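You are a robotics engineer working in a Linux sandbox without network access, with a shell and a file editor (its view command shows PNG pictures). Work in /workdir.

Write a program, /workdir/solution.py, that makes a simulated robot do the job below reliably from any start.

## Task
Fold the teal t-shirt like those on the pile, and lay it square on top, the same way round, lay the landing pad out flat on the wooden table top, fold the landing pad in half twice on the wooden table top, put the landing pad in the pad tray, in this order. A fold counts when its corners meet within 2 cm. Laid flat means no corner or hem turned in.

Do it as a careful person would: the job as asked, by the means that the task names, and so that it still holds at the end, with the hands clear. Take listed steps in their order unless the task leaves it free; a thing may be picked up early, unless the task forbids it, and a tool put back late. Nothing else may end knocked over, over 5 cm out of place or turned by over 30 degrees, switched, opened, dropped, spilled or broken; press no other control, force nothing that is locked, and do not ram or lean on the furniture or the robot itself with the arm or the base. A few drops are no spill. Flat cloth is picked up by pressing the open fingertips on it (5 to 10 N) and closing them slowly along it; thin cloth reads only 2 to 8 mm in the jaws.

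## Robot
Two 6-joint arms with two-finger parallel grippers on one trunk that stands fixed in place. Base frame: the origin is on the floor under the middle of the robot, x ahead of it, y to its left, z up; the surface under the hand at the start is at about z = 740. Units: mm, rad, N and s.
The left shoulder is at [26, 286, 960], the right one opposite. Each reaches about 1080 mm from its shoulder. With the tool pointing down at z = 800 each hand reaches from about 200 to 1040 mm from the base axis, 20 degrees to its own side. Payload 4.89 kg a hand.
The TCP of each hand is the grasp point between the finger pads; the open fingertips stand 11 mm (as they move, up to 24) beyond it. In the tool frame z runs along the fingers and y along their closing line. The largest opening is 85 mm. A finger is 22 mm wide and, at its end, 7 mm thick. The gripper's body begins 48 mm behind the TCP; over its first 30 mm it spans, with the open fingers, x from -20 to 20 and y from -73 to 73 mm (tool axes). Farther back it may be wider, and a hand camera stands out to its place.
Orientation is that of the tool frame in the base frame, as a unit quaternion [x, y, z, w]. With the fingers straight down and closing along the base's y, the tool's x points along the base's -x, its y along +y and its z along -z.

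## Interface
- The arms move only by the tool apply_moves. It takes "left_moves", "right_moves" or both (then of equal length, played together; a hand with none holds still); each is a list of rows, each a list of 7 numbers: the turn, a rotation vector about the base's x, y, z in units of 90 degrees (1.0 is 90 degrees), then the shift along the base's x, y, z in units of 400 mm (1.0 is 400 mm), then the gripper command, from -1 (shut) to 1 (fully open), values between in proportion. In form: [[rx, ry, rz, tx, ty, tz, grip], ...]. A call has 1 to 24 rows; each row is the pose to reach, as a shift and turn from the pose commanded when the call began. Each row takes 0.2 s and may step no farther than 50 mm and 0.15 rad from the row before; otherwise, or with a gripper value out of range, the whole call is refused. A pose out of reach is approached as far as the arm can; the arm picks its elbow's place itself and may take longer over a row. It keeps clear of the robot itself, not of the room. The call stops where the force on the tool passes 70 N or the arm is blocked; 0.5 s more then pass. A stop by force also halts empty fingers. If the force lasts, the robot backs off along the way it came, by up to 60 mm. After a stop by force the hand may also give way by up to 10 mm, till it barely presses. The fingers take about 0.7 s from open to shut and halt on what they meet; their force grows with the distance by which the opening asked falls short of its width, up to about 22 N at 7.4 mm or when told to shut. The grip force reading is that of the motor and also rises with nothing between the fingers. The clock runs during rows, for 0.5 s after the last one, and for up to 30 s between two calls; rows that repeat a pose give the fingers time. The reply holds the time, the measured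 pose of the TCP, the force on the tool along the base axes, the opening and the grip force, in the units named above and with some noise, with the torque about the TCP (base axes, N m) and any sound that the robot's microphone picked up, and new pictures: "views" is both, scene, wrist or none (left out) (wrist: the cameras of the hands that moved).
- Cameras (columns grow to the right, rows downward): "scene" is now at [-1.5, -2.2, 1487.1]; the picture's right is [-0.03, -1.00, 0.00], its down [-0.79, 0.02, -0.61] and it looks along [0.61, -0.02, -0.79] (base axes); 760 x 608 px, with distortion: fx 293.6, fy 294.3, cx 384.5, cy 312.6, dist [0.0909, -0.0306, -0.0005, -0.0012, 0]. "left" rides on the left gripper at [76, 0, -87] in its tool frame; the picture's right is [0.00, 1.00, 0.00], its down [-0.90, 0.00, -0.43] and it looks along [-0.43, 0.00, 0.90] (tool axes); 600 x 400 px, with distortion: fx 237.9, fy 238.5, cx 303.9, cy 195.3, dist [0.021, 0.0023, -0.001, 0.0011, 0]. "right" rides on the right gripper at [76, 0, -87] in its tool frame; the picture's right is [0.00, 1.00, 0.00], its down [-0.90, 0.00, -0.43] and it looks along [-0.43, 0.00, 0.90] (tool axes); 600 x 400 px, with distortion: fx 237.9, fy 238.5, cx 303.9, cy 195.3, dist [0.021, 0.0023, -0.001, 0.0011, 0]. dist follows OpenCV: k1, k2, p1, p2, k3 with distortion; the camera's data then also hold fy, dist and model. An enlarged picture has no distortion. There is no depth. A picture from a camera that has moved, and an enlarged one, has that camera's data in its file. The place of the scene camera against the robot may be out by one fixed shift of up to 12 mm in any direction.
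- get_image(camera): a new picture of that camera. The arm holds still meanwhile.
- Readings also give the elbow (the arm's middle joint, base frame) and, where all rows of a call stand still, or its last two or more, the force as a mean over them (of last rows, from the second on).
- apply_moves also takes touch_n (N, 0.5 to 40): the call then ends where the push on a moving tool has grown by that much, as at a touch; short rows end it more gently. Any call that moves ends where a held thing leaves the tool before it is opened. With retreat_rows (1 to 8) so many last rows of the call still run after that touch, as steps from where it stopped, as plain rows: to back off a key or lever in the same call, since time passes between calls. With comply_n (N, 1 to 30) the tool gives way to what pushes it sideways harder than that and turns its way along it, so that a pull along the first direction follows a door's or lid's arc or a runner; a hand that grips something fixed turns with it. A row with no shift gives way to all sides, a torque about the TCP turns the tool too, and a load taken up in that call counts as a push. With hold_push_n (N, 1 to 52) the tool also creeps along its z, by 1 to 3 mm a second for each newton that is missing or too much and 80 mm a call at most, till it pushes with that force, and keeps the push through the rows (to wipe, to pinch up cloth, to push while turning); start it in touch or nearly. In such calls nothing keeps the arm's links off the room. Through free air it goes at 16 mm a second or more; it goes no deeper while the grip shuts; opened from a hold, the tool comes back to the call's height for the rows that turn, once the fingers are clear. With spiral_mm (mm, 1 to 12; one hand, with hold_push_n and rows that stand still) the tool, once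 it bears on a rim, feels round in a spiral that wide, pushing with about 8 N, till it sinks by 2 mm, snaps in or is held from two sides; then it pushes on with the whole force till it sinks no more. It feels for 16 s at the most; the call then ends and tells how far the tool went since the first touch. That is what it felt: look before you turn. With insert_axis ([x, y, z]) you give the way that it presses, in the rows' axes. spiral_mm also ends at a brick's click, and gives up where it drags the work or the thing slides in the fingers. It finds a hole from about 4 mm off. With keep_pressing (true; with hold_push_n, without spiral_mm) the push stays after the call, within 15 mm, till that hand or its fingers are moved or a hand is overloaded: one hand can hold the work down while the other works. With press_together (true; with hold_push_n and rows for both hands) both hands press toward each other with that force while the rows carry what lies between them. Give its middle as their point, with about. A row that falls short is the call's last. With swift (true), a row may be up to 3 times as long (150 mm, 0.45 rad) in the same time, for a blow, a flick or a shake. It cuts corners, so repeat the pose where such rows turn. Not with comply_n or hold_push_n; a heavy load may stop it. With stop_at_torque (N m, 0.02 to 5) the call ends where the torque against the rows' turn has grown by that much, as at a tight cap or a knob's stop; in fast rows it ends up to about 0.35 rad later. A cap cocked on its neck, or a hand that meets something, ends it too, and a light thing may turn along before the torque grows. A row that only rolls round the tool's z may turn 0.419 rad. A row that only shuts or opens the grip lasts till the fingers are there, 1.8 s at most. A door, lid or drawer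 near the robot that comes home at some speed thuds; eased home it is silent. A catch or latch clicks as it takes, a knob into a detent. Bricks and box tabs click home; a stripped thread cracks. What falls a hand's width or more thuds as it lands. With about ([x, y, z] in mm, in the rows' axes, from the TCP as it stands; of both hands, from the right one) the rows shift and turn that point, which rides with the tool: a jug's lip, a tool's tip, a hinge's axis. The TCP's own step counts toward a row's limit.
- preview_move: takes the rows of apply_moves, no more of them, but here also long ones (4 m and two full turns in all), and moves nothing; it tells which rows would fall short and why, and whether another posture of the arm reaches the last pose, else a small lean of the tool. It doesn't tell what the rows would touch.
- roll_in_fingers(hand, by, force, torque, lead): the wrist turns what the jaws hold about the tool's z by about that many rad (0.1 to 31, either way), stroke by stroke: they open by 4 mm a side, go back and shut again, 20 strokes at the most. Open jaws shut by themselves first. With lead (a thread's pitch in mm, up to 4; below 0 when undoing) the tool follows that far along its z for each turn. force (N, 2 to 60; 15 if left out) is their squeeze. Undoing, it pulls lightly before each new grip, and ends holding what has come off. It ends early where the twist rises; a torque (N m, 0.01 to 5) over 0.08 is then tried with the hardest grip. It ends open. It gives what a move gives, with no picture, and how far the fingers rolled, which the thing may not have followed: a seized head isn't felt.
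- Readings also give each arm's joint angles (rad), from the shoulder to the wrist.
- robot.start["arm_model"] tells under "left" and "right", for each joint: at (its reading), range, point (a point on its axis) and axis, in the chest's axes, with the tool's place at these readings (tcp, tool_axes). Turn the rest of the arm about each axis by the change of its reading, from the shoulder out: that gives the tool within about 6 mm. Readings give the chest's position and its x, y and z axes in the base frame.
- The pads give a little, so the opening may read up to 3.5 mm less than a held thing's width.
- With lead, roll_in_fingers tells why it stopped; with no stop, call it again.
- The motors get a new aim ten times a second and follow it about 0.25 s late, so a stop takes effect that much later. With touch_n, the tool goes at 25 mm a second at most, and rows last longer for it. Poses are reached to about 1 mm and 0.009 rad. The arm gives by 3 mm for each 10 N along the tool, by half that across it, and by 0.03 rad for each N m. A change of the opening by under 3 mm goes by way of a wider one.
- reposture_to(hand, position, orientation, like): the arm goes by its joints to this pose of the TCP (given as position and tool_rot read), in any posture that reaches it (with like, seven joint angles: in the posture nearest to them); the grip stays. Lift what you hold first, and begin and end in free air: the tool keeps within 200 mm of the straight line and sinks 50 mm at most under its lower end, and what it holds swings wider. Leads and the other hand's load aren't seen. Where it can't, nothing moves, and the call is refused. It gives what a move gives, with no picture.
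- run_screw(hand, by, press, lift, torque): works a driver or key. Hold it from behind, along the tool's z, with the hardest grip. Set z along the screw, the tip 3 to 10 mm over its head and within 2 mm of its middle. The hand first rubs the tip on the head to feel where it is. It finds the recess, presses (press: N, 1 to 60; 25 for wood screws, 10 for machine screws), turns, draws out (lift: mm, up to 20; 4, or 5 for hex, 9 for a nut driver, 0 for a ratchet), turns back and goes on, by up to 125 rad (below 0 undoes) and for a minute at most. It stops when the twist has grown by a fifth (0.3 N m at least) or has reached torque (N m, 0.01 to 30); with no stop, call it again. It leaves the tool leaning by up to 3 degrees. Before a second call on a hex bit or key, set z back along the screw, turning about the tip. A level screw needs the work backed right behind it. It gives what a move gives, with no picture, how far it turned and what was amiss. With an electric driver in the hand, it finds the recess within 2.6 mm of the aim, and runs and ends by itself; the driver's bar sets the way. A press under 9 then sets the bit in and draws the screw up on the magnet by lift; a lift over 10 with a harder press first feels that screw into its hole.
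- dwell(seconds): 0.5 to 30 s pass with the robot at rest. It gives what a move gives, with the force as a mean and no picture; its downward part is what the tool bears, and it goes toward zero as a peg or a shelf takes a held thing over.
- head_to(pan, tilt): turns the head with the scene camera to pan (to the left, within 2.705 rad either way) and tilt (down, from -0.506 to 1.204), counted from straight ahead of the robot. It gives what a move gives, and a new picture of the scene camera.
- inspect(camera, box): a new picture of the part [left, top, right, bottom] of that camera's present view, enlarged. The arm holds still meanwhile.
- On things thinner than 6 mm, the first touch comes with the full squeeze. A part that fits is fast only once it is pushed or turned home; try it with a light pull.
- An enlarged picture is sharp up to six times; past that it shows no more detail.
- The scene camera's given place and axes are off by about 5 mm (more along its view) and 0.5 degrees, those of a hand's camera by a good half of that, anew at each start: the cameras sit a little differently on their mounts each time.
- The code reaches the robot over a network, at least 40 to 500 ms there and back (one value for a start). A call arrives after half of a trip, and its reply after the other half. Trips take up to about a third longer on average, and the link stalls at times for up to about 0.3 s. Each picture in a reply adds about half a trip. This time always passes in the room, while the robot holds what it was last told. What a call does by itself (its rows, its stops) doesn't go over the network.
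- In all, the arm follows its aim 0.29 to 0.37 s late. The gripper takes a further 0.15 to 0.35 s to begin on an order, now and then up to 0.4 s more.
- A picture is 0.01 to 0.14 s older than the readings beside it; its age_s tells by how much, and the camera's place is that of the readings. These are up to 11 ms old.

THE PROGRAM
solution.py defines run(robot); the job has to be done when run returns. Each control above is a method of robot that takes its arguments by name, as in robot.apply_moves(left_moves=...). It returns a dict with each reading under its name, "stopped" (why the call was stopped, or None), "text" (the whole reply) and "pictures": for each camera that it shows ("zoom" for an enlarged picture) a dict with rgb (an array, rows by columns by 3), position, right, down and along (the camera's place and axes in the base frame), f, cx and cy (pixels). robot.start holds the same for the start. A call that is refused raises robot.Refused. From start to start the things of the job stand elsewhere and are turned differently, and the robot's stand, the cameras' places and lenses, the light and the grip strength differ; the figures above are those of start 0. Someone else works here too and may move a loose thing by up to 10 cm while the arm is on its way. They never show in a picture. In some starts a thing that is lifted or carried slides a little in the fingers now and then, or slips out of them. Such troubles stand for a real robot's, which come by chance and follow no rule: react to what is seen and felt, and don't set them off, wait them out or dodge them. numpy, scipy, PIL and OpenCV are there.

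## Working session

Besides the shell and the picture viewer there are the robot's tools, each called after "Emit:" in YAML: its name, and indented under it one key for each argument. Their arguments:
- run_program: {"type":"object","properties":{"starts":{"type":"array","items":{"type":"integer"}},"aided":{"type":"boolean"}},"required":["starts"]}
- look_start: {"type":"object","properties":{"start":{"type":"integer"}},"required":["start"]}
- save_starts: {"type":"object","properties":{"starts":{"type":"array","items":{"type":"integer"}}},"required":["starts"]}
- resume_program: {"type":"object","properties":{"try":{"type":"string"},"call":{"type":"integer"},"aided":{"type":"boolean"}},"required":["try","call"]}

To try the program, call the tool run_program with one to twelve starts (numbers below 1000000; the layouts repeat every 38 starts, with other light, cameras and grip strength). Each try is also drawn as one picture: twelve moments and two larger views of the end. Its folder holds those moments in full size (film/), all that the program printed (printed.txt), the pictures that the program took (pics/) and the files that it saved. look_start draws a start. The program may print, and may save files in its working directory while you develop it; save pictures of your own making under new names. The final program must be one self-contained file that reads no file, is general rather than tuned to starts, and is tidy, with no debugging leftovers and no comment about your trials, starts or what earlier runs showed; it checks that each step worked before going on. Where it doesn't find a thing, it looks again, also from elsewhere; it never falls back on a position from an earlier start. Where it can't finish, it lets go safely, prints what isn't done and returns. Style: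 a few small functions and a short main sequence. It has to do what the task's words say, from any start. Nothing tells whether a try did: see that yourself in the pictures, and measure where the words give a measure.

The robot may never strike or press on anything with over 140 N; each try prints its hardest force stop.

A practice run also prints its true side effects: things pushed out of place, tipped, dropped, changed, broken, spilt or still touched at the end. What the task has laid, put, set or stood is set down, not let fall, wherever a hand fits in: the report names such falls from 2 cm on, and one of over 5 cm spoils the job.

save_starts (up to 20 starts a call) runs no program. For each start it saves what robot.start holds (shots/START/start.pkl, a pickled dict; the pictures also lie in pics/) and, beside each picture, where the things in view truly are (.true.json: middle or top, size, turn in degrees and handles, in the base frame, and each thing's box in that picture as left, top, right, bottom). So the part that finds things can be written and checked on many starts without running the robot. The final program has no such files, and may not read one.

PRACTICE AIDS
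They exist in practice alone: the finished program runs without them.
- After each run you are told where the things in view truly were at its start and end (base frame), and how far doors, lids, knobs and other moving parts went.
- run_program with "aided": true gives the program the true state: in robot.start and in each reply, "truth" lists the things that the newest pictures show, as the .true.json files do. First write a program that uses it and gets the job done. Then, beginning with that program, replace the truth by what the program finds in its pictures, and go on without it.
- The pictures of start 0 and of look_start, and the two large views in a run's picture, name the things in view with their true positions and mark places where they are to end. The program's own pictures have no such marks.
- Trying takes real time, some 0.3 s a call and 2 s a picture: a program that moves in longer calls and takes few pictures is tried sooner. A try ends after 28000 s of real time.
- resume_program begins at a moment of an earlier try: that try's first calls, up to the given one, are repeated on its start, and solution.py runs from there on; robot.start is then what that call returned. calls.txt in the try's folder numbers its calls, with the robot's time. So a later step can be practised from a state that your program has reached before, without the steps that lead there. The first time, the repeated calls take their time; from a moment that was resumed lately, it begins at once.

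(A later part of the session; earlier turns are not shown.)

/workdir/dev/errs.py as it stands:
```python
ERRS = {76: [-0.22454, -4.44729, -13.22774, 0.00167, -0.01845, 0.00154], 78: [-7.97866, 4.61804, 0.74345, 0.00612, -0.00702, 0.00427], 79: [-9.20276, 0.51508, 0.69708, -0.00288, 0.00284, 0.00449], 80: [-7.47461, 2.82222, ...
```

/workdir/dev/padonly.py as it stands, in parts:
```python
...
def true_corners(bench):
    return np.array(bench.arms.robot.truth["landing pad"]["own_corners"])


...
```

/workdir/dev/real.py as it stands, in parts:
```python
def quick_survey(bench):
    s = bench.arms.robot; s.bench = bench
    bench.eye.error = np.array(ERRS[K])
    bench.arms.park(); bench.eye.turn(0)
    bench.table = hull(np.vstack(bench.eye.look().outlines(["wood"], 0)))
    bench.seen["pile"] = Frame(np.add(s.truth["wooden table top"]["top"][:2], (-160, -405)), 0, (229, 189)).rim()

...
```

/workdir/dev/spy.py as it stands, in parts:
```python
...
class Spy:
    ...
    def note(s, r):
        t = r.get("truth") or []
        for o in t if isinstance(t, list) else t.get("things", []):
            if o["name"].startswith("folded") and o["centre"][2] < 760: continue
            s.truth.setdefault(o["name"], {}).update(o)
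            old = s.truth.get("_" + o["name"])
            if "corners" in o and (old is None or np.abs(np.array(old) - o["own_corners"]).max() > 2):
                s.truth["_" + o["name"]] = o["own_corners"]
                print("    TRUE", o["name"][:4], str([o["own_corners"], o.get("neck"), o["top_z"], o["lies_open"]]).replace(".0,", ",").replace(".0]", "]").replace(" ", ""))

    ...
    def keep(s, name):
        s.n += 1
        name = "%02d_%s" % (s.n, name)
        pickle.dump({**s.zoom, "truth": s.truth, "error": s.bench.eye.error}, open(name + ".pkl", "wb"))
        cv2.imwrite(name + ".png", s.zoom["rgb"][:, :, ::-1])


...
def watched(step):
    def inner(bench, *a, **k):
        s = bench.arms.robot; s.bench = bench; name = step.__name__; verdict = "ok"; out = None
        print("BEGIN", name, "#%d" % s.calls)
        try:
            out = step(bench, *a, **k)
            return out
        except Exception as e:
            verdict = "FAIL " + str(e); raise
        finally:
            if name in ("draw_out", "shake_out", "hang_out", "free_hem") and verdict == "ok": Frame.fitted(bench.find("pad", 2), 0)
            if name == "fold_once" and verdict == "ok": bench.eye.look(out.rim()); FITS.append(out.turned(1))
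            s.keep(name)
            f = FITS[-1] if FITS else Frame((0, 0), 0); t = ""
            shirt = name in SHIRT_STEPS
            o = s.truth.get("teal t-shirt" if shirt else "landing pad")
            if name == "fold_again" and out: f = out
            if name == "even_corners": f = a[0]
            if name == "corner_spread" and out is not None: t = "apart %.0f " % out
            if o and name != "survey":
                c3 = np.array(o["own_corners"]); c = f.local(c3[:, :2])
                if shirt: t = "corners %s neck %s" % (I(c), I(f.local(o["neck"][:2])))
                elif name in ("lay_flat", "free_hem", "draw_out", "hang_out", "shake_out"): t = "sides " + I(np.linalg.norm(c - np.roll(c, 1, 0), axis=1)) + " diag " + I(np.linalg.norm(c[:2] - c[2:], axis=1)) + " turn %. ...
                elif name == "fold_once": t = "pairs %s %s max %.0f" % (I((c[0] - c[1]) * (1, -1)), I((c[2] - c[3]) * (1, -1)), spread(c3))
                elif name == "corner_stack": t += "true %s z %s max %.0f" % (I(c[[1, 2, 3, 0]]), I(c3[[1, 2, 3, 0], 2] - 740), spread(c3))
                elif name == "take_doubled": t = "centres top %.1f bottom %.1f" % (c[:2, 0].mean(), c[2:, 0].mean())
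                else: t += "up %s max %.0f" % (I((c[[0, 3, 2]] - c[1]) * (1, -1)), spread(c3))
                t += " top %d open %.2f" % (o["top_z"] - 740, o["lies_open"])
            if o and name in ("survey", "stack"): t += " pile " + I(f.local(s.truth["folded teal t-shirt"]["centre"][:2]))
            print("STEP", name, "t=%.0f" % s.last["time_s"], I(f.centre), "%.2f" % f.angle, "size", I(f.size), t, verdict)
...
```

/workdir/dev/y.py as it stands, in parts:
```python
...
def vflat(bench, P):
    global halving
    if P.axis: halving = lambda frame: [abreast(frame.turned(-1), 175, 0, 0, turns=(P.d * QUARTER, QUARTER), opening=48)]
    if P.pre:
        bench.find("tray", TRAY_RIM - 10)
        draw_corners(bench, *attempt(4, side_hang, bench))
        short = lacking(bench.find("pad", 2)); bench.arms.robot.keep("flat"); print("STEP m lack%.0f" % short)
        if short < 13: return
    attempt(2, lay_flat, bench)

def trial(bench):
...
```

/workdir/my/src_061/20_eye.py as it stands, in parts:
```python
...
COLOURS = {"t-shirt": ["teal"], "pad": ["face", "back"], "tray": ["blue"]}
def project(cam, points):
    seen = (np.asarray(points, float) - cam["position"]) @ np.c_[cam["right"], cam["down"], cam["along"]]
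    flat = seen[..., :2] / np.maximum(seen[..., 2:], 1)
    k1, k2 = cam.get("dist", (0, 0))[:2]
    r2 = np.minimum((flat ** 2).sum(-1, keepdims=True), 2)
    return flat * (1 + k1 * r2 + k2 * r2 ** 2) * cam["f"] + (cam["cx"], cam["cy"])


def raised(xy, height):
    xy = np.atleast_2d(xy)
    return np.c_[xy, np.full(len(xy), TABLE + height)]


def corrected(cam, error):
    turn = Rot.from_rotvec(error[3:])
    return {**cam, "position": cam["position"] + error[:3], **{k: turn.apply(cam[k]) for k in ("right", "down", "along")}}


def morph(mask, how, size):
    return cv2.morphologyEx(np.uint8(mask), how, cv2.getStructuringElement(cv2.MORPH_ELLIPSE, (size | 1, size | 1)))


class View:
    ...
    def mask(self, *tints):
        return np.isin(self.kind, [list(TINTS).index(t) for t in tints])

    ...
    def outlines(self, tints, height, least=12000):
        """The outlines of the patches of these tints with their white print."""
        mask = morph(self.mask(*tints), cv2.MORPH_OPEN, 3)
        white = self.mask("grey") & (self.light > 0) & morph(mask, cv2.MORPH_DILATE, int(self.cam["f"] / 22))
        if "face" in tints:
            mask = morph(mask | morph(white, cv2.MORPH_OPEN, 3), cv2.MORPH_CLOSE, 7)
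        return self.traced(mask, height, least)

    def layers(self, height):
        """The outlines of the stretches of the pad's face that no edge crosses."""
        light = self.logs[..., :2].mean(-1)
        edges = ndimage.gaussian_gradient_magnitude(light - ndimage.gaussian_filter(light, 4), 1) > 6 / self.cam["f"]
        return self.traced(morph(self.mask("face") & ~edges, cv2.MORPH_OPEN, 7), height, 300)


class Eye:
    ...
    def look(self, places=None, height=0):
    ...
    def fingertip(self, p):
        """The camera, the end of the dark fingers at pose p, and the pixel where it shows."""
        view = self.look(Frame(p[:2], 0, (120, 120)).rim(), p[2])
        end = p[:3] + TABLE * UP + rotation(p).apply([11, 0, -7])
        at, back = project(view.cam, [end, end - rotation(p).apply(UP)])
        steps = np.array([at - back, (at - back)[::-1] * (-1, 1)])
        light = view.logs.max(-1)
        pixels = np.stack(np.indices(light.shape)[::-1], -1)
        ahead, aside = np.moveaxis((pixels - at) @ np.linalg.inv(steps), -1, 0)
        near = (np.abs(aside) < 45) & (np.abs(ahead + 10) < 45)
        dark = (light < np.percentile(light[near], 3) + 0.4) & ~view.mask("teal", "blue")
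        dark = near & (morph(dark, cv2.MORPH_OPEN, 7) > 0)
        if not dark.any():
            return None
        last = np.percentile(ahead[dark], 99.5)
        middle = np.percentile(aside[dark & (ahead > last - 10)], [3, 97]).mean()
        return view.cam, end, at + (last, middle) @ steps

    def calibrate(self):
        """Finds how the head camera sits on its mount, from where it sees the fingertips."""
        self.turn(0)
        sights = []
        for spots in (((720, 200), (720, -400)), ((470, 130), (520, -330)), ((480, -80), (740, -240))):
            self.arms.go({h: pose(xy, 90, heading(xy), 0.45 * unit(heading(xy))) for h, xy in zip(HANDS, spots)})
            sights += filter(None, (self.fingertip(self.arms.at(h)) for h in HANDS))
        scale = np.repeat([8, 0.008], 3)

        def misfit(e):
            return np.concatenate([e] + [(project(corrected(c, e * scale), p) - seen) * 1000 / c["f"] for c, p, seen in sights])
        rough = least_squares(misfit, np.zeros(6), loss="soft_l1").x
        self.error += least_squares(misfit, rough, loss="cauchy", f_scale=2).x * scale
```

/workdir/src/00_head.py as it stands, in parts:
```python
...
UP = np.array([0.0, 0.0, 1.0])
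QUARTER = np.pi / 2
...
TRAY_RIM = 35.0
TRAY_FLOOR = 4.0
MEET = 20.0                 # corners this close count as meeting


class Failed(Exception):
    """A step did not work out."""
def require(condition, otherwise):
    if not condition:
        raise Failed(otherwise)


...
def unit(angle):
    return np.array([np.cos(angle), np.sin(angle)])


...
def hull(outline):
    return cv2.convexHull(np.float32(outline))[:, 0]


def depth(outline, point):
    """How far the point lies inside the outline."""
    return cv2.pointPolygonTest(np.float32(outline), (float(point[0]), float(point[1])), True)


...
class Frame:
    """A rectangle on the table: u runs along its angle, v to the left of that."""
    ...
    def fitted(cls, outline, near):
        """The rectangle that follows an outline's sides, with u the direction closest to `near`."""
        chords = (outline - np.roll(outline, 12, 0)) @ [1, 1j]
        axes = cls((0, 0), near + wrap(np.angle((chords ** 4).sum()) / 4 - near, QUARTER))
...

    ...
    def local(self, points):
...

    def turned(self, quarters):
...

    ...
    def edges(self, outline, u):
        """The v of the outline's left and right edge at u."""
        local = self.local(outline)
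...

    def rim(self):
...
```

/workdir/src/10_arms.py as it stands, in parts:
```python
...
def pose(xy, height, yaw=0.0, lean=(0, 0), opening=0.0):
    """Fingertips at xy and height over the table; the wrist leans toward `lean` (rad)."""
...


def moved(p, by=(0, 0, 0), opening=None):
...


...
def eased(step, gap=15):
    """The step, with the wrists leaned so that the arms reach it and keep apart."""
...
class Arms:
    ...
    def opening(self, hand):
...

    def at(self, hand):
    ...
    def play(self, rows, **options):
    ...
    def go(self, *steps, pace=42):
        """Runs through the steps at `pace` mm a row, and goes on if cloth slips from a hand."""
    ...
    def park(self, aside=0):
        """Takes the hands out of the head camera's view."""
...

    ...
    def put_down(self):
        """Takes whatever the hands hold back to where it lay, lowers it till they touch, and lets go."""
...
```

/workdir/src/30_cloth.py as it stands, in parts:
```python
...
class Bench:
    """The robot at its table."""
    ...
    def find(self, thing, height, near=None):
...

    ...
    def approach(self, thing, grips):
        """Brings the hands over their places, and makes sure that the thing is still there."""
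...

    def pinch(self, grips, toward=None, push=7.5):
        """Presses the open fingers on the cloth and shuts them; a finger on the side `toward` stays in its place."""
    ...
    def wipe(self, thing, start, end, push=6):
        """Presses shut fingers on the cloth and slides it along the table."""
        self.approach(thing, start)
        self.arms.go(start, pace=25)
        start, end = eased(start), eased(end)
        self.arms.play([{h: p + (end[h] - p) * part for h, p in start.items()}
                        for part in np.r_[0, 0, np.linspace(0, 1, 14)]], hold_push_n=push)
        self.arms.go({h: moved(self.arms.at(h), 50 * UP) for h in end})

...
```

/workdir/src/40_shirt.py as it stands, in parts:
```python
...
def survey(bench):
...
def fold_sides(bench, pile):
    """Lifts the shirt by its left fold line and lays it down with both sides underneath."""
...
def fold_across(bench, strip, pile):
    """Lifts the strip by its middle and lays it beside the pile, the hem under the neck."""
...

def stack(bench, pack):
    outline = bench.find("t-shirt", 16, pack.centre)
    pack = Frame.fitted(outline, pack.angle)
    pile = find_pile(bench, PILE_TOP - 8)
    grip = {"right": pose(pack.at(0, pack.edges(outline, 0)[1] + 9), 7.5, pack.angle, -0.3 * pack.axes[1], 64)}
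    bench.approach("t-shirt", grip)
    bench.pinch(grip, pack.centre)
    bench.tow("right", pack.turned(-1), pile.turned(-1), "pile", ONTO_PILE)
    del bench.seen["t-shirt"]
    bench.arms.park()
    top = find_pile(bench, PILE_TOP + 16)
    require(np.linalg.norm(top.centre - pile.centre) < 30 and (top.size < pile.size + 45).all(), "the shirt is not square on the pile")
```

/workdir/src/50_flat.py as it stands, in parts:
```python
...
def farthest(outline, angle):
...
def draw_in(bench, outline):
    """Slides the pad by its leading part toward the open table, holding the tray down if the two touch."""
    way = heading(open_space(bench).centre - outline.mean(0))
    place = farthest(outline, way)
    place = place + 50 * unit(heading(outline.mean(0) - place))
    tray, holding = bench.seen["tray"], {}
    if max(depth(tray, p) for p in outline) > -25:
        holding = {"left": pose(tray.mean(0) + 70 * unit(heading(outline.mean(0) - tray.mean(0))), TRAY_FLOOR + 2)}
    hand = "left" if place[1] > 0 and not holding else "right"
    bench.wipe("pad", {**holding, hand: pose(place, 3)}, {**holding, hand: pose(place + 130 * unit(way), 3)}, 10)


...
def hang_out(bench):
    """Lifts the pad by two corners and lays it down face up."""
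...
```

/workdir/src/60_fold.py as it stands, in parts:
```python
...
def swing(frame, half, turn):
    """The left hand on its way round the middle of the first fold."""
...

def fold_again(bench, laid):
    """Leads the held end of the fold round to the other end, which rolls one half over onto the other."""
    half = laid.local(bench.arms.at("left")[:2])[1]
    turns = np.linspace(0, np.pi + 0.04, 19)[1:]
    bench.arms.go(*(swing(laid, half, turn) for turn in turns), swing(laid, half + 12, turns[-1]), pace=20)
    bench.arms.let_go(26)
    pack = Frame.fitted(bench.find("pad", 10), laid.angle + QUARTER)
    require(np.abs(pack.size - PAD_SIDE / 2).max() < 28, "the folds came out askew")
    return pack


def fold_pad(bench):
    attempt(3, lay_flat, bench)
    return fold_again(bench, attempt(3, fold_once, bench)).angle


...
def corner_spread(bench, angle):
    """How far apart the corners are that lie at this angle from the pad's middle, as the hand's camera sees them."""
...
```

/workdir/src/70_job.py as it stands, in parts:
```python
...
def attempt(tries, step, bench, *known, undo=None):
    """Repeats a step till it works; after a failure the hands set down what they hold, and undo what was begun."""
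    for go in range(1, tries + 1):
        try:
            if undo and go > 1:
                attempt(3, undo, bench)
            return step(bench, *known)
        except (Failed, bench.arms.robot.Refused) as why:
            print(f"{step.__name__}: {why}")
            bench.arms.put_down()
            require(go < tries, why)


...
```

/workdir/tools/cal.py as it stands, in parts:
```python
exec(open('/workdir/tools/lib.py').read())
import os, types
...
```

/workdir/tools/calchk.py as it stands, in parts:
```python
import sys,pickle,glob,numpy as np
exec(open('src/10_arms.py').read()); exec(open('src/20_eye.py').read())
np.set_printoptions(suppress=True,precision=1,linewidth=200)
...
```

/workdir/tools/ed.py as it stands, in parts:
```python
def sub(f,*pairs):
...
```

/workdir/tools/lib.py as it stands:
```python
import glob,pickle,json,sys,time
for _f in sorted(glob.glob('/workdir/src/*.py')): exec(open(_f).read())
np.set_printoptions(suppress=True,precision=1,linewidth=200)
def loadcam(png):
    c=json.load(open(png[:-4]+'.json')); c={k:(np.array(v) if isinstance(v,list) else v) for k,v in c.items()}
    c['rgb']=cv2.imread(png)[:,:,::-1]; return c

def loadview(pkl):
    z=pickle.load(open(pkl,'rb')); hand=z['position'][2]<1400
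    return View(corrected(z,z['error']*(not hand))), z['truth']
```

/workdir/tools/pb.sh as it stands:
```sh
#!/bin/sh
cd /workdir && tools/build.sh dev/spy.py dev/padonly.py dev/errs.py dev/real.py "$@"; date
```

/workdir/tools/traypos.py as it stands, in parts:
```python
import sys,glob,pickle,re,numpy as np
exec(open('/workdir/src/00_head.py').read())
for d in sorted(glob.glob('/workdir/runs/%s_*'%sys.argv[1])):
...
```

View /workdir/my/m.png

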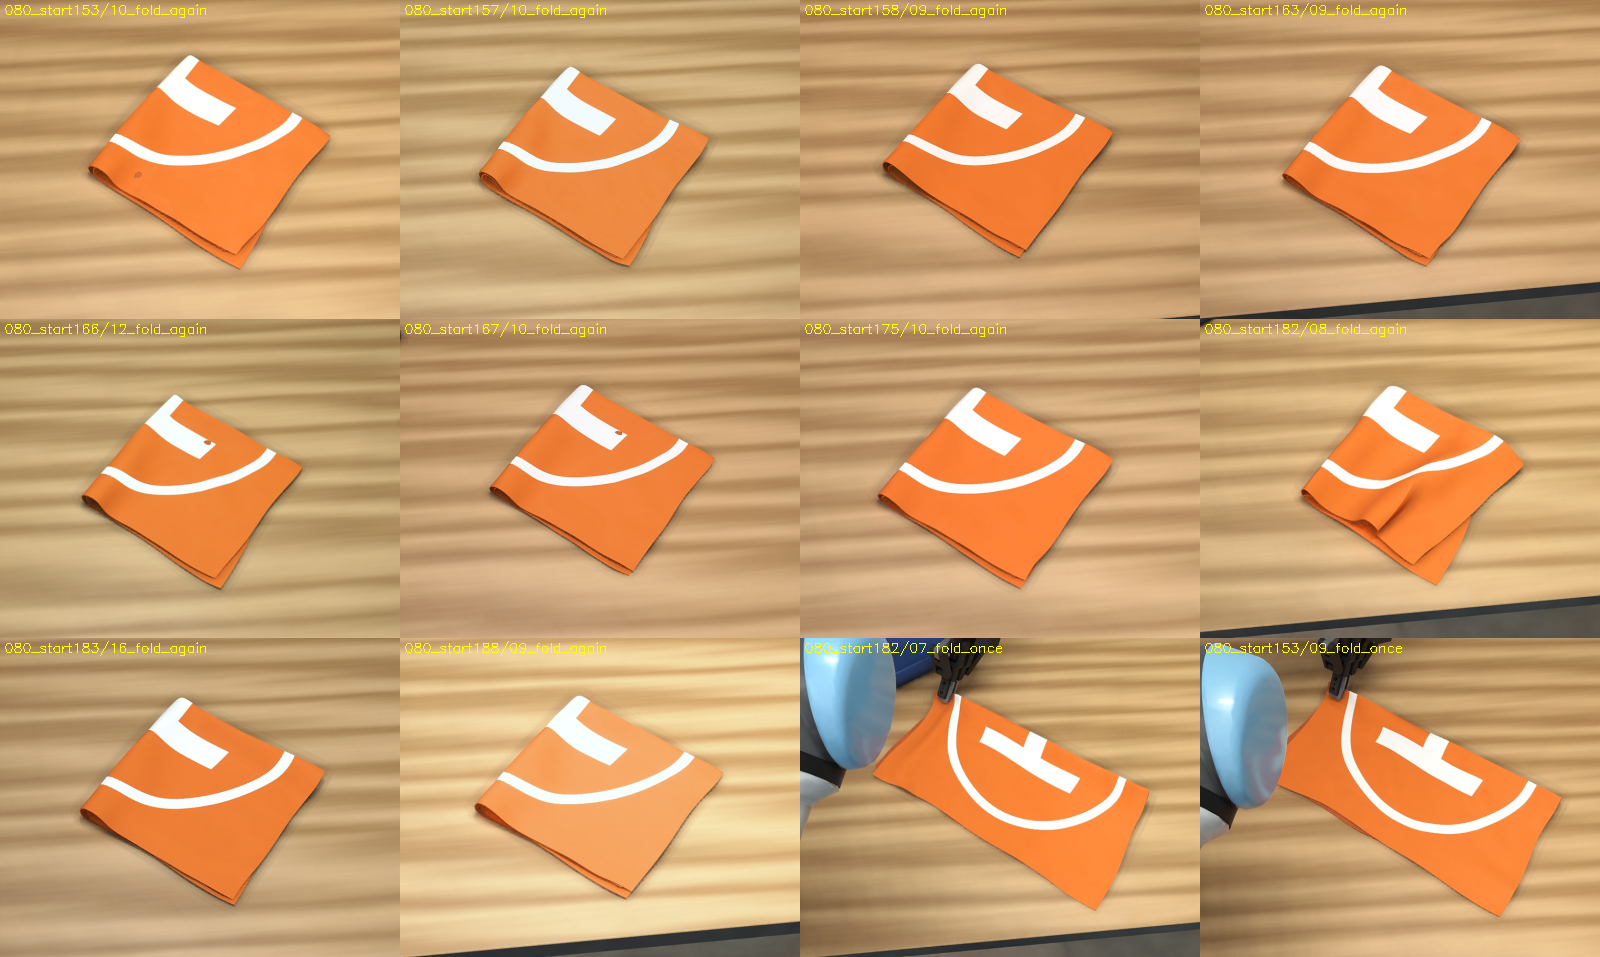

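```bash
cd /workdir && cat > tools/top.py <<'EOF'
exec(open('/workdir/tools/lib.py').read())
I = lambda v: str(np.round(v).astype(int).tolist()).replace(" ", "")
ims = []
for f in sorted(glob.glob('runs/080_*/*fold_again.pkl') + glob.glob('runs/078_*/*fold_again.pkl')):
    v, t = loadview(f); o = v.outlines(COLOURS['pad'], 3)[0]; pack = Frame.fitted(o, 0.87)
    c = np.array(t['landing pad']['own_corners'])[:, :2]; S = Frame(c[0], pack.angle)
    us, vs = np.arange(-20, 60, 0.5), np.arange(-20, 60, 0.5)
    g = S.centre + np.stack(np.meshgrid(us, -vs), -1).reshape(-1, 2) @ S.axes
    # the corner lies at +1.5 quarters, so the pad is toward +u, -v
    px = project(v.cam, raised(g, 4)); im = cv2.remap(v.cam['rgb'], *np.float32(px.T.reshape(2, len(vs), len(us))), cv2.INTER_LINEAR)
    L = np.log(np.float32(im[..., 0]) + 4); L = np.clip(128 + 900 * (L - np.median(L[80:, 80:])), 0, 255)
    L = cv2.cvtColor(np.uint8(L), cv2.COLOR_GRAY2BGR)
    for k, col in ((0, (255, 0, 0)), (2, (0, 0, 255)), (3, (0, 255, 0))):
        q = S.local(c[k]); cv2.circle(L, (int(2 * (q[0] + 20)), int(2 * (20 - q[1]))), 2, col, -1)
    cv2.putText(L, f[14:17], (100, 150), 0, 0.6, (0, 255, 255)); ims.append(L)
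    lay = [l for l in v.layers(5) if depth(l, S.at(55, -45)) > 0]
    print(f[5:17], "true top", I(S.local(c[2])), "inner", I(S.local(c[3])), "seen", I(S.local(farthest(lay[0], pack.angle + 1.5 * QUARTER))) if lay else None, "sil", I(S.local(farthest(o, pack.angle + 1.5 * QUARTER))), int(v.cam['f']))
cv2.imwrite('my/m.png', cv2.resize(np.vstack([np.hstack(ims[i:i + 7]) for i in (0, 7, 14)]), None, fx=1.3, fy=1.3))
EOF
python3 tools/top.py
```

```text
078_start78/ true top [-4,-10] inner [6,-8] seen [0,-15] sil [1,2] 1458
078_start79/ true top [5,-10] inner [15,-7] seen None sil [-1,0] 1467
078_start80/ true top [0,-8] inner [12,-8] seen [5,-14] sil [0,1] 1614
078_start83/ true top [4,-12] inner [15,-9] seen [11,-16] sil [-1,1] 1575
078_start84/ true top [2,-10] inner [15,-8] seen [6,-15] sil [-1,2] 1490
078_start85/ true top [4,-10] inner [12,-7] seen [8,-14] sil [0,2] 1603
078_start86/ true top [0,-9] inner [9,-7] seen [5,-14] sil [1,2] 1568
078_start88/ true top [-1,-12] inner [9,-11] seen [5,-16] sil [0,3] 1617
078_start89/ true top [-2,-13] inner [8,-10] seen [6,-19] sil [1,2] 1611
078_start92/ true top [2,-10] inner [8,-9] seen [7,-15] sil [-2,2] 1469
078_start98/ true top [2,-13] inner [15,-13] seen [9,-19] sil [2,2] 1593
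080_start153 true top [11,-10] inner [22,-7] seen [16,-14] sil [0,1] 1581
080_start157 true top [10,-2] inner [17,0] seen [14,-7] sil [2,3] 1521
080_start158 true top [-1,-11] inner [7,-8] seen [3,-17] sil [-1,1] 1492
080_start163 true top [1,-7] inner [10,-5] seen [6,-11] sil [0,3] 1520
080_start166 true top [11,-6] inner [21,-4] seen [19,-12] sil [3,0] 1456
080_start167 true top [-1,-6] inner [11,-5] seen [5,-10] sil [0,2] 1467
080_start175 true top [1,-10] inner [11,-6] seen [6,-14] sil [0,2] 1508
080_start182 true top [33,-4] inner [44,-3] seen [37,-8] sil [1,2] 1406
080_start183 true top [5,-3] inner [17,-2] seen [10,-8] sil [2,2] 1572
080_start188 true top [0,-8] inner [10,-6] seen None sil [1,2] 1658
```

View /workdir/my/m.png

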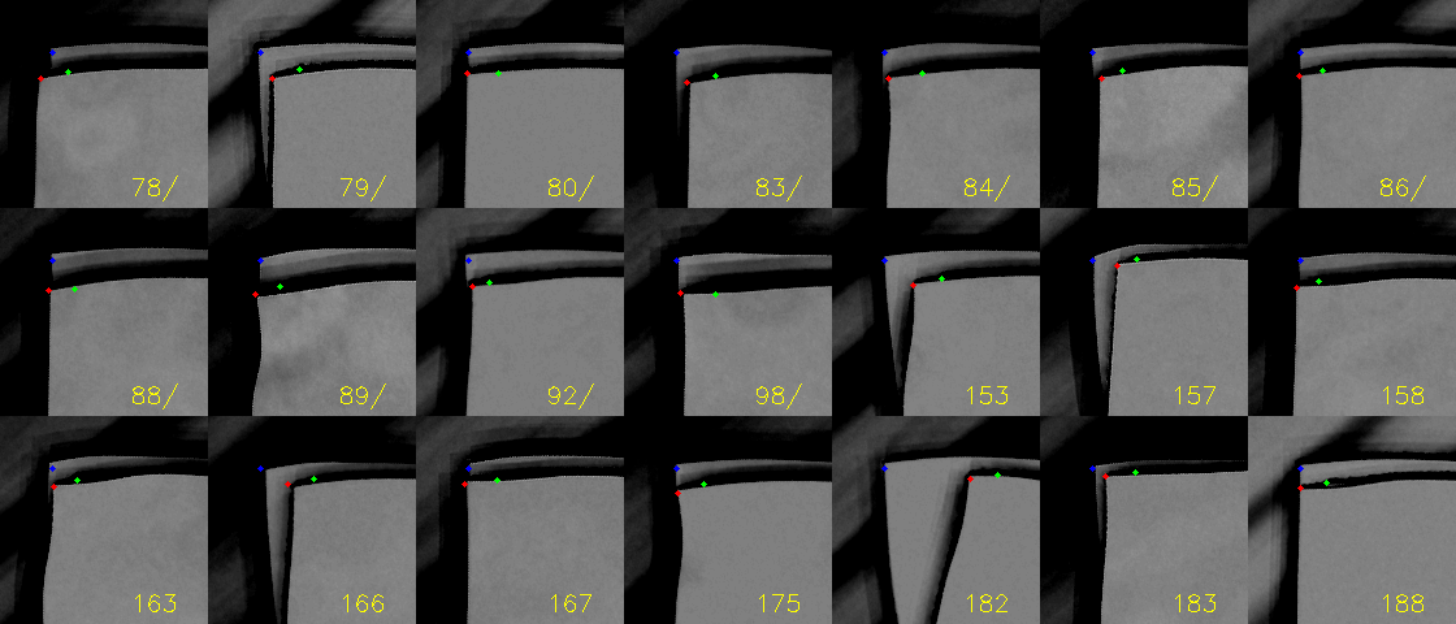

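```bash
cd /workdir && sed -n '/BEGIN lay_flat/,/STEP lay_flat/p' runs/080_start183/log.txt | sed -n '54,82p' | cut -c1-130; sed -n '/BEGIN lay_flat/,/STEP lay_flat/p' runs/062_start107/log.txt | head -34 | cut -c1-130; python3 - <<'EOF'
import pickle,glob
for f in sorted(glob.glob('/workdir/runs/080_start183/*hang_out.pkl')+glob.glob('/workdir/runs/062_start107/*hang_out.pkl')):
    t=pickle.load(open(f,'rb'))['truth']['pad tray']; print(f[-28:], {k:v for k,v in t.items() if k in('top','turn','turned','turn_deg','yaw_deg')})
EOF
```

```text
       #115 t=190 w=985 l [654,208,819] F[0,1,0] o50.4 g0 r [588,-70,819] F[0,1,1] o50.5 g0
    TRUE land [[[345,339,741],[258,-29,710],[603,-92,741],[648,195,753]],None,789,0.92]
spread_out: the cloth slipped out
       #116 t=195 w=989 l [559,579,1065] F[1,0,1] o0.0 g30 r [556,-679,1065] F[1,-1,1] o0.0 g31
BEGIN hang_out #118
       #121 t=201 w=999 l [560,579,1065] F[1,0,0] o0.0 g31 r [594,-64,832] F[0,0,0] o0.0 g30
       #123 t=203 w=1004 l [560,579,1065] F[0,0,0] o0.0 g31 r [590,-62,766] F[0,0,0] o0.0 g30
   hold #124 t=206 w=1013 l [559,579,1065] F[0,0,0] o0.0 g31 r [664,-166,765] F[-2,3,11] o0.0 g30
    TRUE land [[[418,240,741],[307,-125,741],[672,-177,741],[771,113,749]],None,764,0.98]
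       #125 t=208 w=1016 l [560,579,1065] F[1,-1,1] o0.0 g31 r [664,-169,810] F[0,-1,-1] o0.0 g30
STEP hang_out t=208 [489,-591] 0.00 size [216,199] sides [376,382,369,308] diag [489,522] turn -0.3 top 24 open 0.98 FAIL the pad'
hang_out: the pad's corners were not free
BEGIN hang_out #125
       #126 t=212 w=1020 l [560,581,1062] F[0,0,-1] o0.0 g31 r [560,-681,1062] F[0,-1,0] o0.0 g30
       #129 t=217 w=1026 l [421,201,831] F[0,0,0] o48.4 g0 r [329,-94,834] F[1,1,0] o48.2 g0
       #131 t=219 w=1029 l [422,200,763] F[-2,0,5] o49.0 g1 r [331,-94,763] F[-2,0,4] o48.7 g1
   hold #132 t=222 w=1036 l [415,178,766] F[0,1,-2] o2.6 g17 r [338,-72,766] F[1,0,4] o2.6 g14
    TRUE land [[[405,198,741],[320,-86,741],[671,-177,741],[769,114,748]],None,765,0.9]
       #133 t=223 w=1039 l [415,178,766] F[0,0,2] o2.6 g17 r [337,-73,766] F[1,0,3] o2.6 g14
       #134 t=225 w=1044 l [415,180,821] F[0,-1,0] o2.6 g16 r [336,-75,822] F[0,-1,0] o2.6 g14
    TRUE land [[[402,192,779],[322,-76,779],[663,-174,741],[756,119,749]],None,816,0.86]
       #135 t=226 w=1047 l [416,185,824] F[-1,-6,0] o2.6 g16 r [335,-78,824] F[2,6,0] o2.6 g14
    TRUE land [[[404,197,782],[322,-78,781],[659,-172,741],[755,119,749]],None,818,0.87]
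       #136 t=232 w=1058 l [694,126,1226] F[0,-2,0] o2.6 g17 r [675,-146,1224] F[0,2,-1] o2.6 g15
    TRUE land [[[683,132,1182],[663,-155,1183],[738,-178,883],[746,163,893]],None,1220,0.23]
       #137 t=234 w=1063 l [778,108,1224] F[0,-1,0] o2.6 g16 r [780,-165,1223] F[1,1,-1] o2.6 g14
    TRUE land [[[768,112,1179],[770,-175,1182],[818,-195,883],[801,147,891]],None,1218,0.17]
       #138 t=240 w=1076 l [489,106,852] F[0,-3,0] o2.6 g17 r [486,-166,853] F[0,2,0] o2.6 g15
    TRUE land [[[474,113,810],[474,-173,810],[812,-234,741],[758,116,741]],None,847,0.79]
BEGIN lay_flat #8
       #9 t=25 w=113 l [561,580,1064] F[0,0,0] o0.0 g16 r [562,-680,1064] F[0,0,0] o0.4 g16
BEGIN hang_out #13
       #16 t=32 w=127 l [766,339,835] F[0,0,1] o0.0 g16 r [516,40,831] F[-1,0,0] o0.4 g16
       #18 t=34 w=130 l [761,338,770] F[0,0,0] o0.0 g16 r [518,40,767] F[0,-1,0] o0.4 g16
   hold #19 t=38 w=140 l [764,339,768] F[0,-3,11] o0.0 g11 r [574,-75,766] F[0,7,10] o0.4 g17
    TRUE land [[[320,354,741],[254,-18,705],[601,-96,741],[660,286,746]],None,754,0.98]
       #20 t=39 w=143 l [763,340,813] F[1,1,1] o0.0 g17 r [573,-78,811] F[0,0,0] o0.4 g17
    TRUE land [[[320,354,741],[255,-18,704],[598,-98,741],[665,275,745]],None,753,0.99]
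STEP hang_out t=39 [0,0] 0.00 size [0,0] sides [354,378,352,379] diag [531,504] turn -0.2 top 13 open 0.99 FAIL the pad's corners 
hang_out: the pad's corners were not free
BEGIN hang_out #20
       #21 t=44 w=147 l [560,580,1063] F[0,0,0] o0.0 g16 r [559,-678,1064] F[-1,0,0] o0.4 g16
       #24 t=49 w=152 l [647,237,832] F[0,-1,0] o48.3 g0 r [588,-60,831] F[1,1,0] o47.5 g0
       #26 t=51 w=155 l [644,236,764] F[0,0,0] o48.3 g0 r [586,-60,763] F[-1,0,3] o47.9 g0
   hold #27 t=54 w=161 l [640,215,766] F[1,3,11] o3.3 g20 r [591,-38,766] F[-2,-2,10] o3.3 g6
    TRUE land [[[320,354,741],[255,-20,709],[607,-56,741],[657,234,747]],None,760,0.92]
       #28 t=55 w=165 l [640,215,766] F[-1,0,8] o3.3 g21 r [591,-38,766] F[-1,0,7] o3.3 g6
       #29 t=57 w=169 l [639,213,821] F[0,0,0] o2.5 g21 r [589,-37,821] F[0,0,0] o3.1 g5
    TRUE land [[[325,353,741],[251,-22,722],[610,-46,782],[656,217,779]],None,815,0.91]
       #30 t=58 w=172 l [644,221,824] F[-1,0,0] o2.5 g21 r [589,-43,824] F[-1,1,0] o3.1 g5
    TRUE land [[[328,352,741],[252,-23,731],[610,-51,785],[660,226,782]],None,818,0.92]
       #31 t=60 w=175 l [643,223,823] F[-1,-7,0] o2.7 g21 r [589,-47,823] F[1,7,-1] o3.6 g6
    TRUE land [[[328,352,741],[253,-23,730],[610,-55,785],[659,228,781]],None,817,0.92]
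       #32 t=66 w=187 l [342,108,1223] F[0,-5,-1] o2.5 g21 r [340,-165,1224] F[-1,4,0] o3.3 g6
    TRUE land [[[288,169,892],[280,-191,879],[361,-170,1186],[357,119,1184]],None,1218,0.27]
       #33 t=67 w=191 l [340,106,1224] F[0,-3,0] o2.5 g21 r [340,-166,1224] F[0,3,0] o3.3 g6
    TRUE land [[[325,173,892],[321,-190,877],[362,-174,1186],[355,118,1184]],None,1218,0.18]
       #34 t=73 w=204 l [646,106,840] F[0,-4,0] o2.5 g21 r [647,-166,838] F[-1,3,1] o3.3 g5
    TRUE land [[[374,169,742],[316,-191,741],[669,-171,799],[661,113,797]],None,833,0.8]
       #35 t=75 w=209 l [720,106,775] F[0,-2,0] o2.5 g21 r [719,-166,777] F[0,2,0] o3.3 g5
    TRUE land [[[400,164,748],[369,-212,741],[741,-177,741],[731,122,741]],None,776,0.88]
       #36 t=76 w=211 l [720,105,767] F[0,-2,0] o2.5 g20 r [720,-166,766] F[0,3,1] o3.3 g6
    TRUE land [[[401,164,748],[369,-211,741],[740,-183,741],[732,124,741]],None,776,0.89]
062_start107/01_hang_out.pkl {'top': [824.0, 351.0, 744.0]}
062_start107/02_hang_out.pkl {'top': [805.0, 324.0, 744.0]}
080_start183/05_hang_out.pkl {'top': [824.0, 337.0, 744.0]}
080_start183/06_hang_out.pkl {'top': [825.0, 325.0, 748.0]}
080_start183/07_hang_out.pkl {'top': [818.0, 311.0, 744.0]}
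080_start183/08_hang_out.pkl {'top': [803.0, 257.0, 744.0]}
080_start183/09_hang_out.pkl {'top': [790.0, 249.0, 744.0]}
080_start183/10_hang_out.pkl {'top': [790.0, 249.0, 744.0]}
080_start183/11_hang_out.pkl {'top': [790.0, 249.0, 744.0]}
080_start183/13_hang_out.pkl {'top': [790.0, 249.0, 744.0]}
```

```bash
cd /workdir && python3 - <<'EOF'
exec(open('tools/ed.py').read())
sub('src/20_eye.py',
('''        dark = (light < np.percentile(light[near], 3) + 0.4) & ~view.mask("teal", "blue")
        dark = near & (morph(dark, cv2.MORPH_OPEN, 7) > 0)
        if not dark.any():
            return None
''','''        dark = near & (light < np.percentile(light[near], 3) + 0.8) & ~view.mask("teal", "blue")
        dark &= np.ptp(view.logs - np.median(view.logs[dark], 0), axis=-1) < 0.25
        patches, count = ndimage.label(morph(dark, cv2.MORPH_OPEN, 7))
        if not count:
            return None
        dark = patches == np.bincount(patches[patches > 0]).argmax()
'''),
('''        scale = np.repeat([8, 0.008], 3)

        def misfit(e):
            return np.concatenate([e] + [(project(corrected(c, e * scale), p) - seen) * 1000 / c["f"] for c, p, seen in sights])
        rough = least_squares(misfit, np.zeros(6), loss="soft_l1").x
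        self.error += least_squares(misfit, rough, loss="cauchy", f_scale=2).x * scale
''','''        require(len(sights) > 2, "the fingertips are not to be seen")
        scale = np.repeat([8, 0.008], 3)

        def misfit(e, used, most):
            offs = [(project(corrected(c, e * scale), p) - seen) * 1000 / c["f"] for c, p, seen in used]
            return np.concatenate([e] + [off / np.hypot(1, np.linalg.norm(off) / most) for off in offs])
        guesses = [least_squares(misfit, np.zeros(6), args=(pair, np.inf)).x for pair in itertools.combinations(sights, 2)]
        fits = [least_squares(misfit, guess, args=(sights, 6)) for guess in guesses]
        self.error += min(fits, key=lambda fit: fit.cost).x * scale
'''))
sub('src/30_cloth.py',
('''        """Presses shut fingers on the cloth and slides it along the table."""''','''        """Presses shut fingers on the cloth and slides it along the table; a hand with no end bears down where it is."""'''),
('''        start, end = eased(start), eased(end)
        self.arms.play([{h: p + (end[h] - p) * part for h, p in start.items()}
''','''        start, goal = eased(start), eased(start | end)
        for h in start.keys() - end.keys():
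            self.arms.play([{h: start[h]}] * 5, hold_push_n=28, keep_pressing=True)
        self.arms.play([{h: start[h] + (goal[h] - start[h]) * part for h in end}
'''))
sub('src/40_shirt.py',
('''def stack(bench, pack):
''','''def stack(bench, pack):
    """Scoops the shirt's edge up, once more and deeper if the jaws hold too few layers, and draws it onto the pile."""
'''),
('''    grip = {"right": pose(pack.at(0, pack.edges(outline, 0)[1] + 9), 7.5, pack.angle, -0.3 * pack.axes[1], 64)}
    bench.approach("t-shirt", grip)
    bench.pinch(grip, pack.centre)
''','''    grips = [{"right": pose(pack.at(0, pack.edges(outline, 0)[1] + inset), 7.5, pack.angle, -0.3 * pack.axes[1], 64)}
             for inset in (9, 19)]
    bench.approach("t-shirt", grips[0])
    bench.pinch(grips[0], pack.centre)
    if bench.arms.opening("right") < 5:
        bench.arms.go(grips[0], {"right": moved(grips[0]["right"], 45 * UP)}, pace=12)
        bench.pinch(grips[1], pack.centre)
'''))
sub('src/50_flat.py',
('''    bench.wipe("pad", {**holding, hand: pose(place, 3)}, {**holding, hand: pose(place + 130 * unit(way), 3)}, 10)
''','''    bench.wipe("pad", holding | {hand: pose(place, 3)}, {hand: pose(place + 130 * unit(way), 3)}, WIPE)
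    bench.find("tray", TRAY_RIM - 10)
'''))
sub('src/60_fold.py',
('''def fold_again(bench, laid):
    """Leads the held end of the fold round to the other end, which rolls one half over onto the other."""
    half = laid.local(bench.arms.at("left")[:2])[1]
    turns = np.linspace(0, np.pi + 0.04, 19)[1:]
    bench.arms.go(*(swing(laid, half, turn) for turn in turns), swing(laid, half + 12, turns[-1]), pace=20)
''','''def lag(bench, laid):
    """How far the corner of the rolled half stays behind that of the resting half."""
    view = bench.eye.look(Frame(laid.at(-50, -140), laid.angle, (200, 200)).rim())
    layers, whole = view.layers(5), view.outlines(COLOURS["pad"], 3, 2000)
    require(whole, "the pad is not where it was laid")
    diagonal = laid.angle - 1.5 * QUARTER
    resting = Frame(farthest(whole[0], diagonal), laid.angle)
    tops = [o for o in layers if depth(hull(o), resting.at(35, 60)) > 0]
    return resting.local(farthest(tops[0], diagonal))[1] - 5 if tops else 0


def fold_again(bench, laid):
    """Leads the held end of the fold round to the other end, which rolls one half over till the corners meet."""
    half, turn = laid.local(bench.arms.at("left")[:2])[1], np.pi + 0.03
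    bench.arms.go(*(swing(laid, half, part * turn) for part in np.linspace(0, 1, 19)[1:]), pace=20)
    for _ in range(4):
        bench.arms.go(swing(laid, half + 12, turn), pace=20)
        behind = min(lag(bench, laid), 12)
        if behind < 3:
            break
        half, turn = half + 0.6 * behind, turn + 0.003 * behind
'''),
('''    attempt(3, lay_flat, bench)
''','''    attempt(2, lay_flat, bench)
'''))
sub('src/00_head.py',
('''MEET = 20.0                 # corners this close count as meeting
''','''MEET = 20.0                 # corners this close count as meeting
PATIENCE = 720.0            # seconds after which a failed step is not tried again
WIPE = 10
'''))
sub('src/70_job.py',
('require(go < tries, why)','require(go < tries and bench.arms.state["time_s"] < PATIENCE, why)'))
sub('dev/real.py',
('    bench.eye.error = np.array(ERRS[K])\n','    if K in ERRS: bench.eye.error = np.array(ERRS[K])\n    else: bench.eye.calibrate()\n'))
EOF
cat >> dev/spy.py <<'EOF'

_lag = lag
def lag(bench, laid):
    x = _lag(bench, laid); s = bench.arms.robot; s.keep("lag"); o = s.truth.get("landing pad"); t = ""
    if o: c = laid.turned(1).local(np.array(o["own_corners"])[:, :2]); t = I((c[[3, 2]] - c[0]) * (1, -1))
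    print("STEP lag %.0f" % x, t)
    return x
EOF
cat > dev/x.py <<'EOF'

BUDGET = 235
def where(bench, tag):
    bench.eye.look(); t = bench.arms.robot.truth["pad tray"]; bench.eye.look(Frame((640, 300), 0, (300, 300)).rim()); bench.arms.robot.keep(tag)
    print("STEP", tag, I(t["top"]), [v for k, v in t.items() if "turn" in k or "yaw" in k], I(true_corners(bench)[3]))

def snag(bench):
    global WIPE
    a = bench.arms
    tray = bench.find("tray", 25); o = bench.find("pad", 2); where(bench, "s")
    if K == 107:
        for WIPE in (10, 22): draw_in(bench, bench.find("pad", 2)); where(bench, "w")
    if K == 145:
        pin = pose((745, 358), 6); g = {"right": pose((500, 110), 2, 0.5, opening=48)}
        bench.approach("pad", {"left": pin, **g}); a.go({"left": pin}, pace=25)
        a.play([{"left": a.at("left")}] * 5, hold_push_n=28, keep_pressing=True)
        bench.pinch(g)
        for z in (100, 150, 190, 225):
            a.go({"right": pose((520, 130), z, 0.5)}, pace=25); where(bench, "z%d" % z + I(a.state["right_wrist_force"]))
        a.put_down(); a.park(); where(bench, "e")
    if K == 183:
        g = {"left": pose((600, 330), 2, 0.3, opening=48)}
        bench.approach("pad", g); bench.pinch(g)
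        for x, z in ((610, 40), (635, 65), (660, 85), (670, 110)):
            a.go({"left": pose((x, 330 + (x - 600) * .45), z, 0.3)}, pace=15); where(bench, "z%d" % z)
        a.laden = {"left": pose((570, 300), 2, 0.3)}; a.put_down(); a.park(); where(bench, "e")
    attempt(3, hang_out, bench); where(bench, "end")

def trial(bench):
    if K % 38 == 31: return snag(bench)
    angle = fold_pad(bench)
    tray = attempt(2, put_in_tray, bench, angle); corner_spread(bench, tray.angle + 1.5 * QUARTER)

if K in (189, 152):
    def run(robot):
        bench = Bench(Spy(robot)); bench.arms.robot.bench = bench
        try:
            pile = survey(bench); pack = fold_across(bench, fold_sides(bench, pile), pile)
            op = bench.arms.opening; bench.arms.opening = lambda h: min(op(h), 4.9)
            stack(bench, pack)
        except Exception as e: print("Gave up", traceback.format_exc()[-400:])
EOF
python3 - <<'EOF'
exec(open('/workdir/tools/lib.py').read())
import types
for f in sorted(glob.glob('runs/080_*/*fold_again.pkl') + glob.glob('runs/078_start7*/*fold_again.pkl')):
    v, t = loadview(f); c = np.array(t['landing pad']['own_corners'])[:, :2]
    pack = Frame.fitted(v.outlines(COLOURS['pad'], 3)[0], 0.87); laid = pack.turned(-1)
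    print(f[5:17], "%.0f %.0f" % (lag(types.SimpleNamespace(eye=types.SimpleNamespace(look=lambda *a: v)), laid), (pack.local(c[2]) - pack.local(c[0]))[0]), end="; ")
EOF
echo; time python3 tools/cal.py 'runs/080_*'; tools/pb.sh dev/x.py
```

```text
078_start78/ -5 -4; 078_start79/ 0 5; 080_start153 11 11; 080_start157 7 10; 080_start158 -1 -1; 080_start163 1 1; 080_start166 11 11; 080_start167 0 -1; 080_start175 1 1; 080_start182 31 33; 080_start183 3 5; 080_start188 0 0; 
080_start152 [-3,-7,0] [3,-13,6] [1,0,1,1,0,0]
080_start153 [-6,-1,1] [5,-6,9] [1,1,4,1,2,2]
080_start157 [1,-2,6] [-8,0,-3] [2,3,2,4,5,1]
080_start158 [-8,9,10] [-13,2,-3] [1,2,2,2,1,1]
080_start163 [-3,-9,0] [6,-4,7] [2,1,1,4,1,2]
080_start166 [-6,1,6] [-13,-11,-4] [0,3,10,1,1,1]
080_start167 [-3,-3,12] [0,7,6] [1,1,1,0,2,2]
080_start175 [-1,-6,6] [-2,-3,-2] [0,1,1,2,2,1]
080_start182 [-2,1,2] [7,-4,12] [1,3,1,2,4,1]
080_start183 [-5,0,2] [-4,-1,6] [1,0,2,2,0,2]
080_start188 [-8,1,-2] [-7,-13,-4] [1,1,1,1,2,4]
080_start189 [1,-1,-6] [-6,0,2] [1,1,1,0,1,1]
1199 solution.py
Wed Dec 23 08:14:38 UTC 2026
real	0m16.735s
user	0m16.144s
sys	0m0.781s
```

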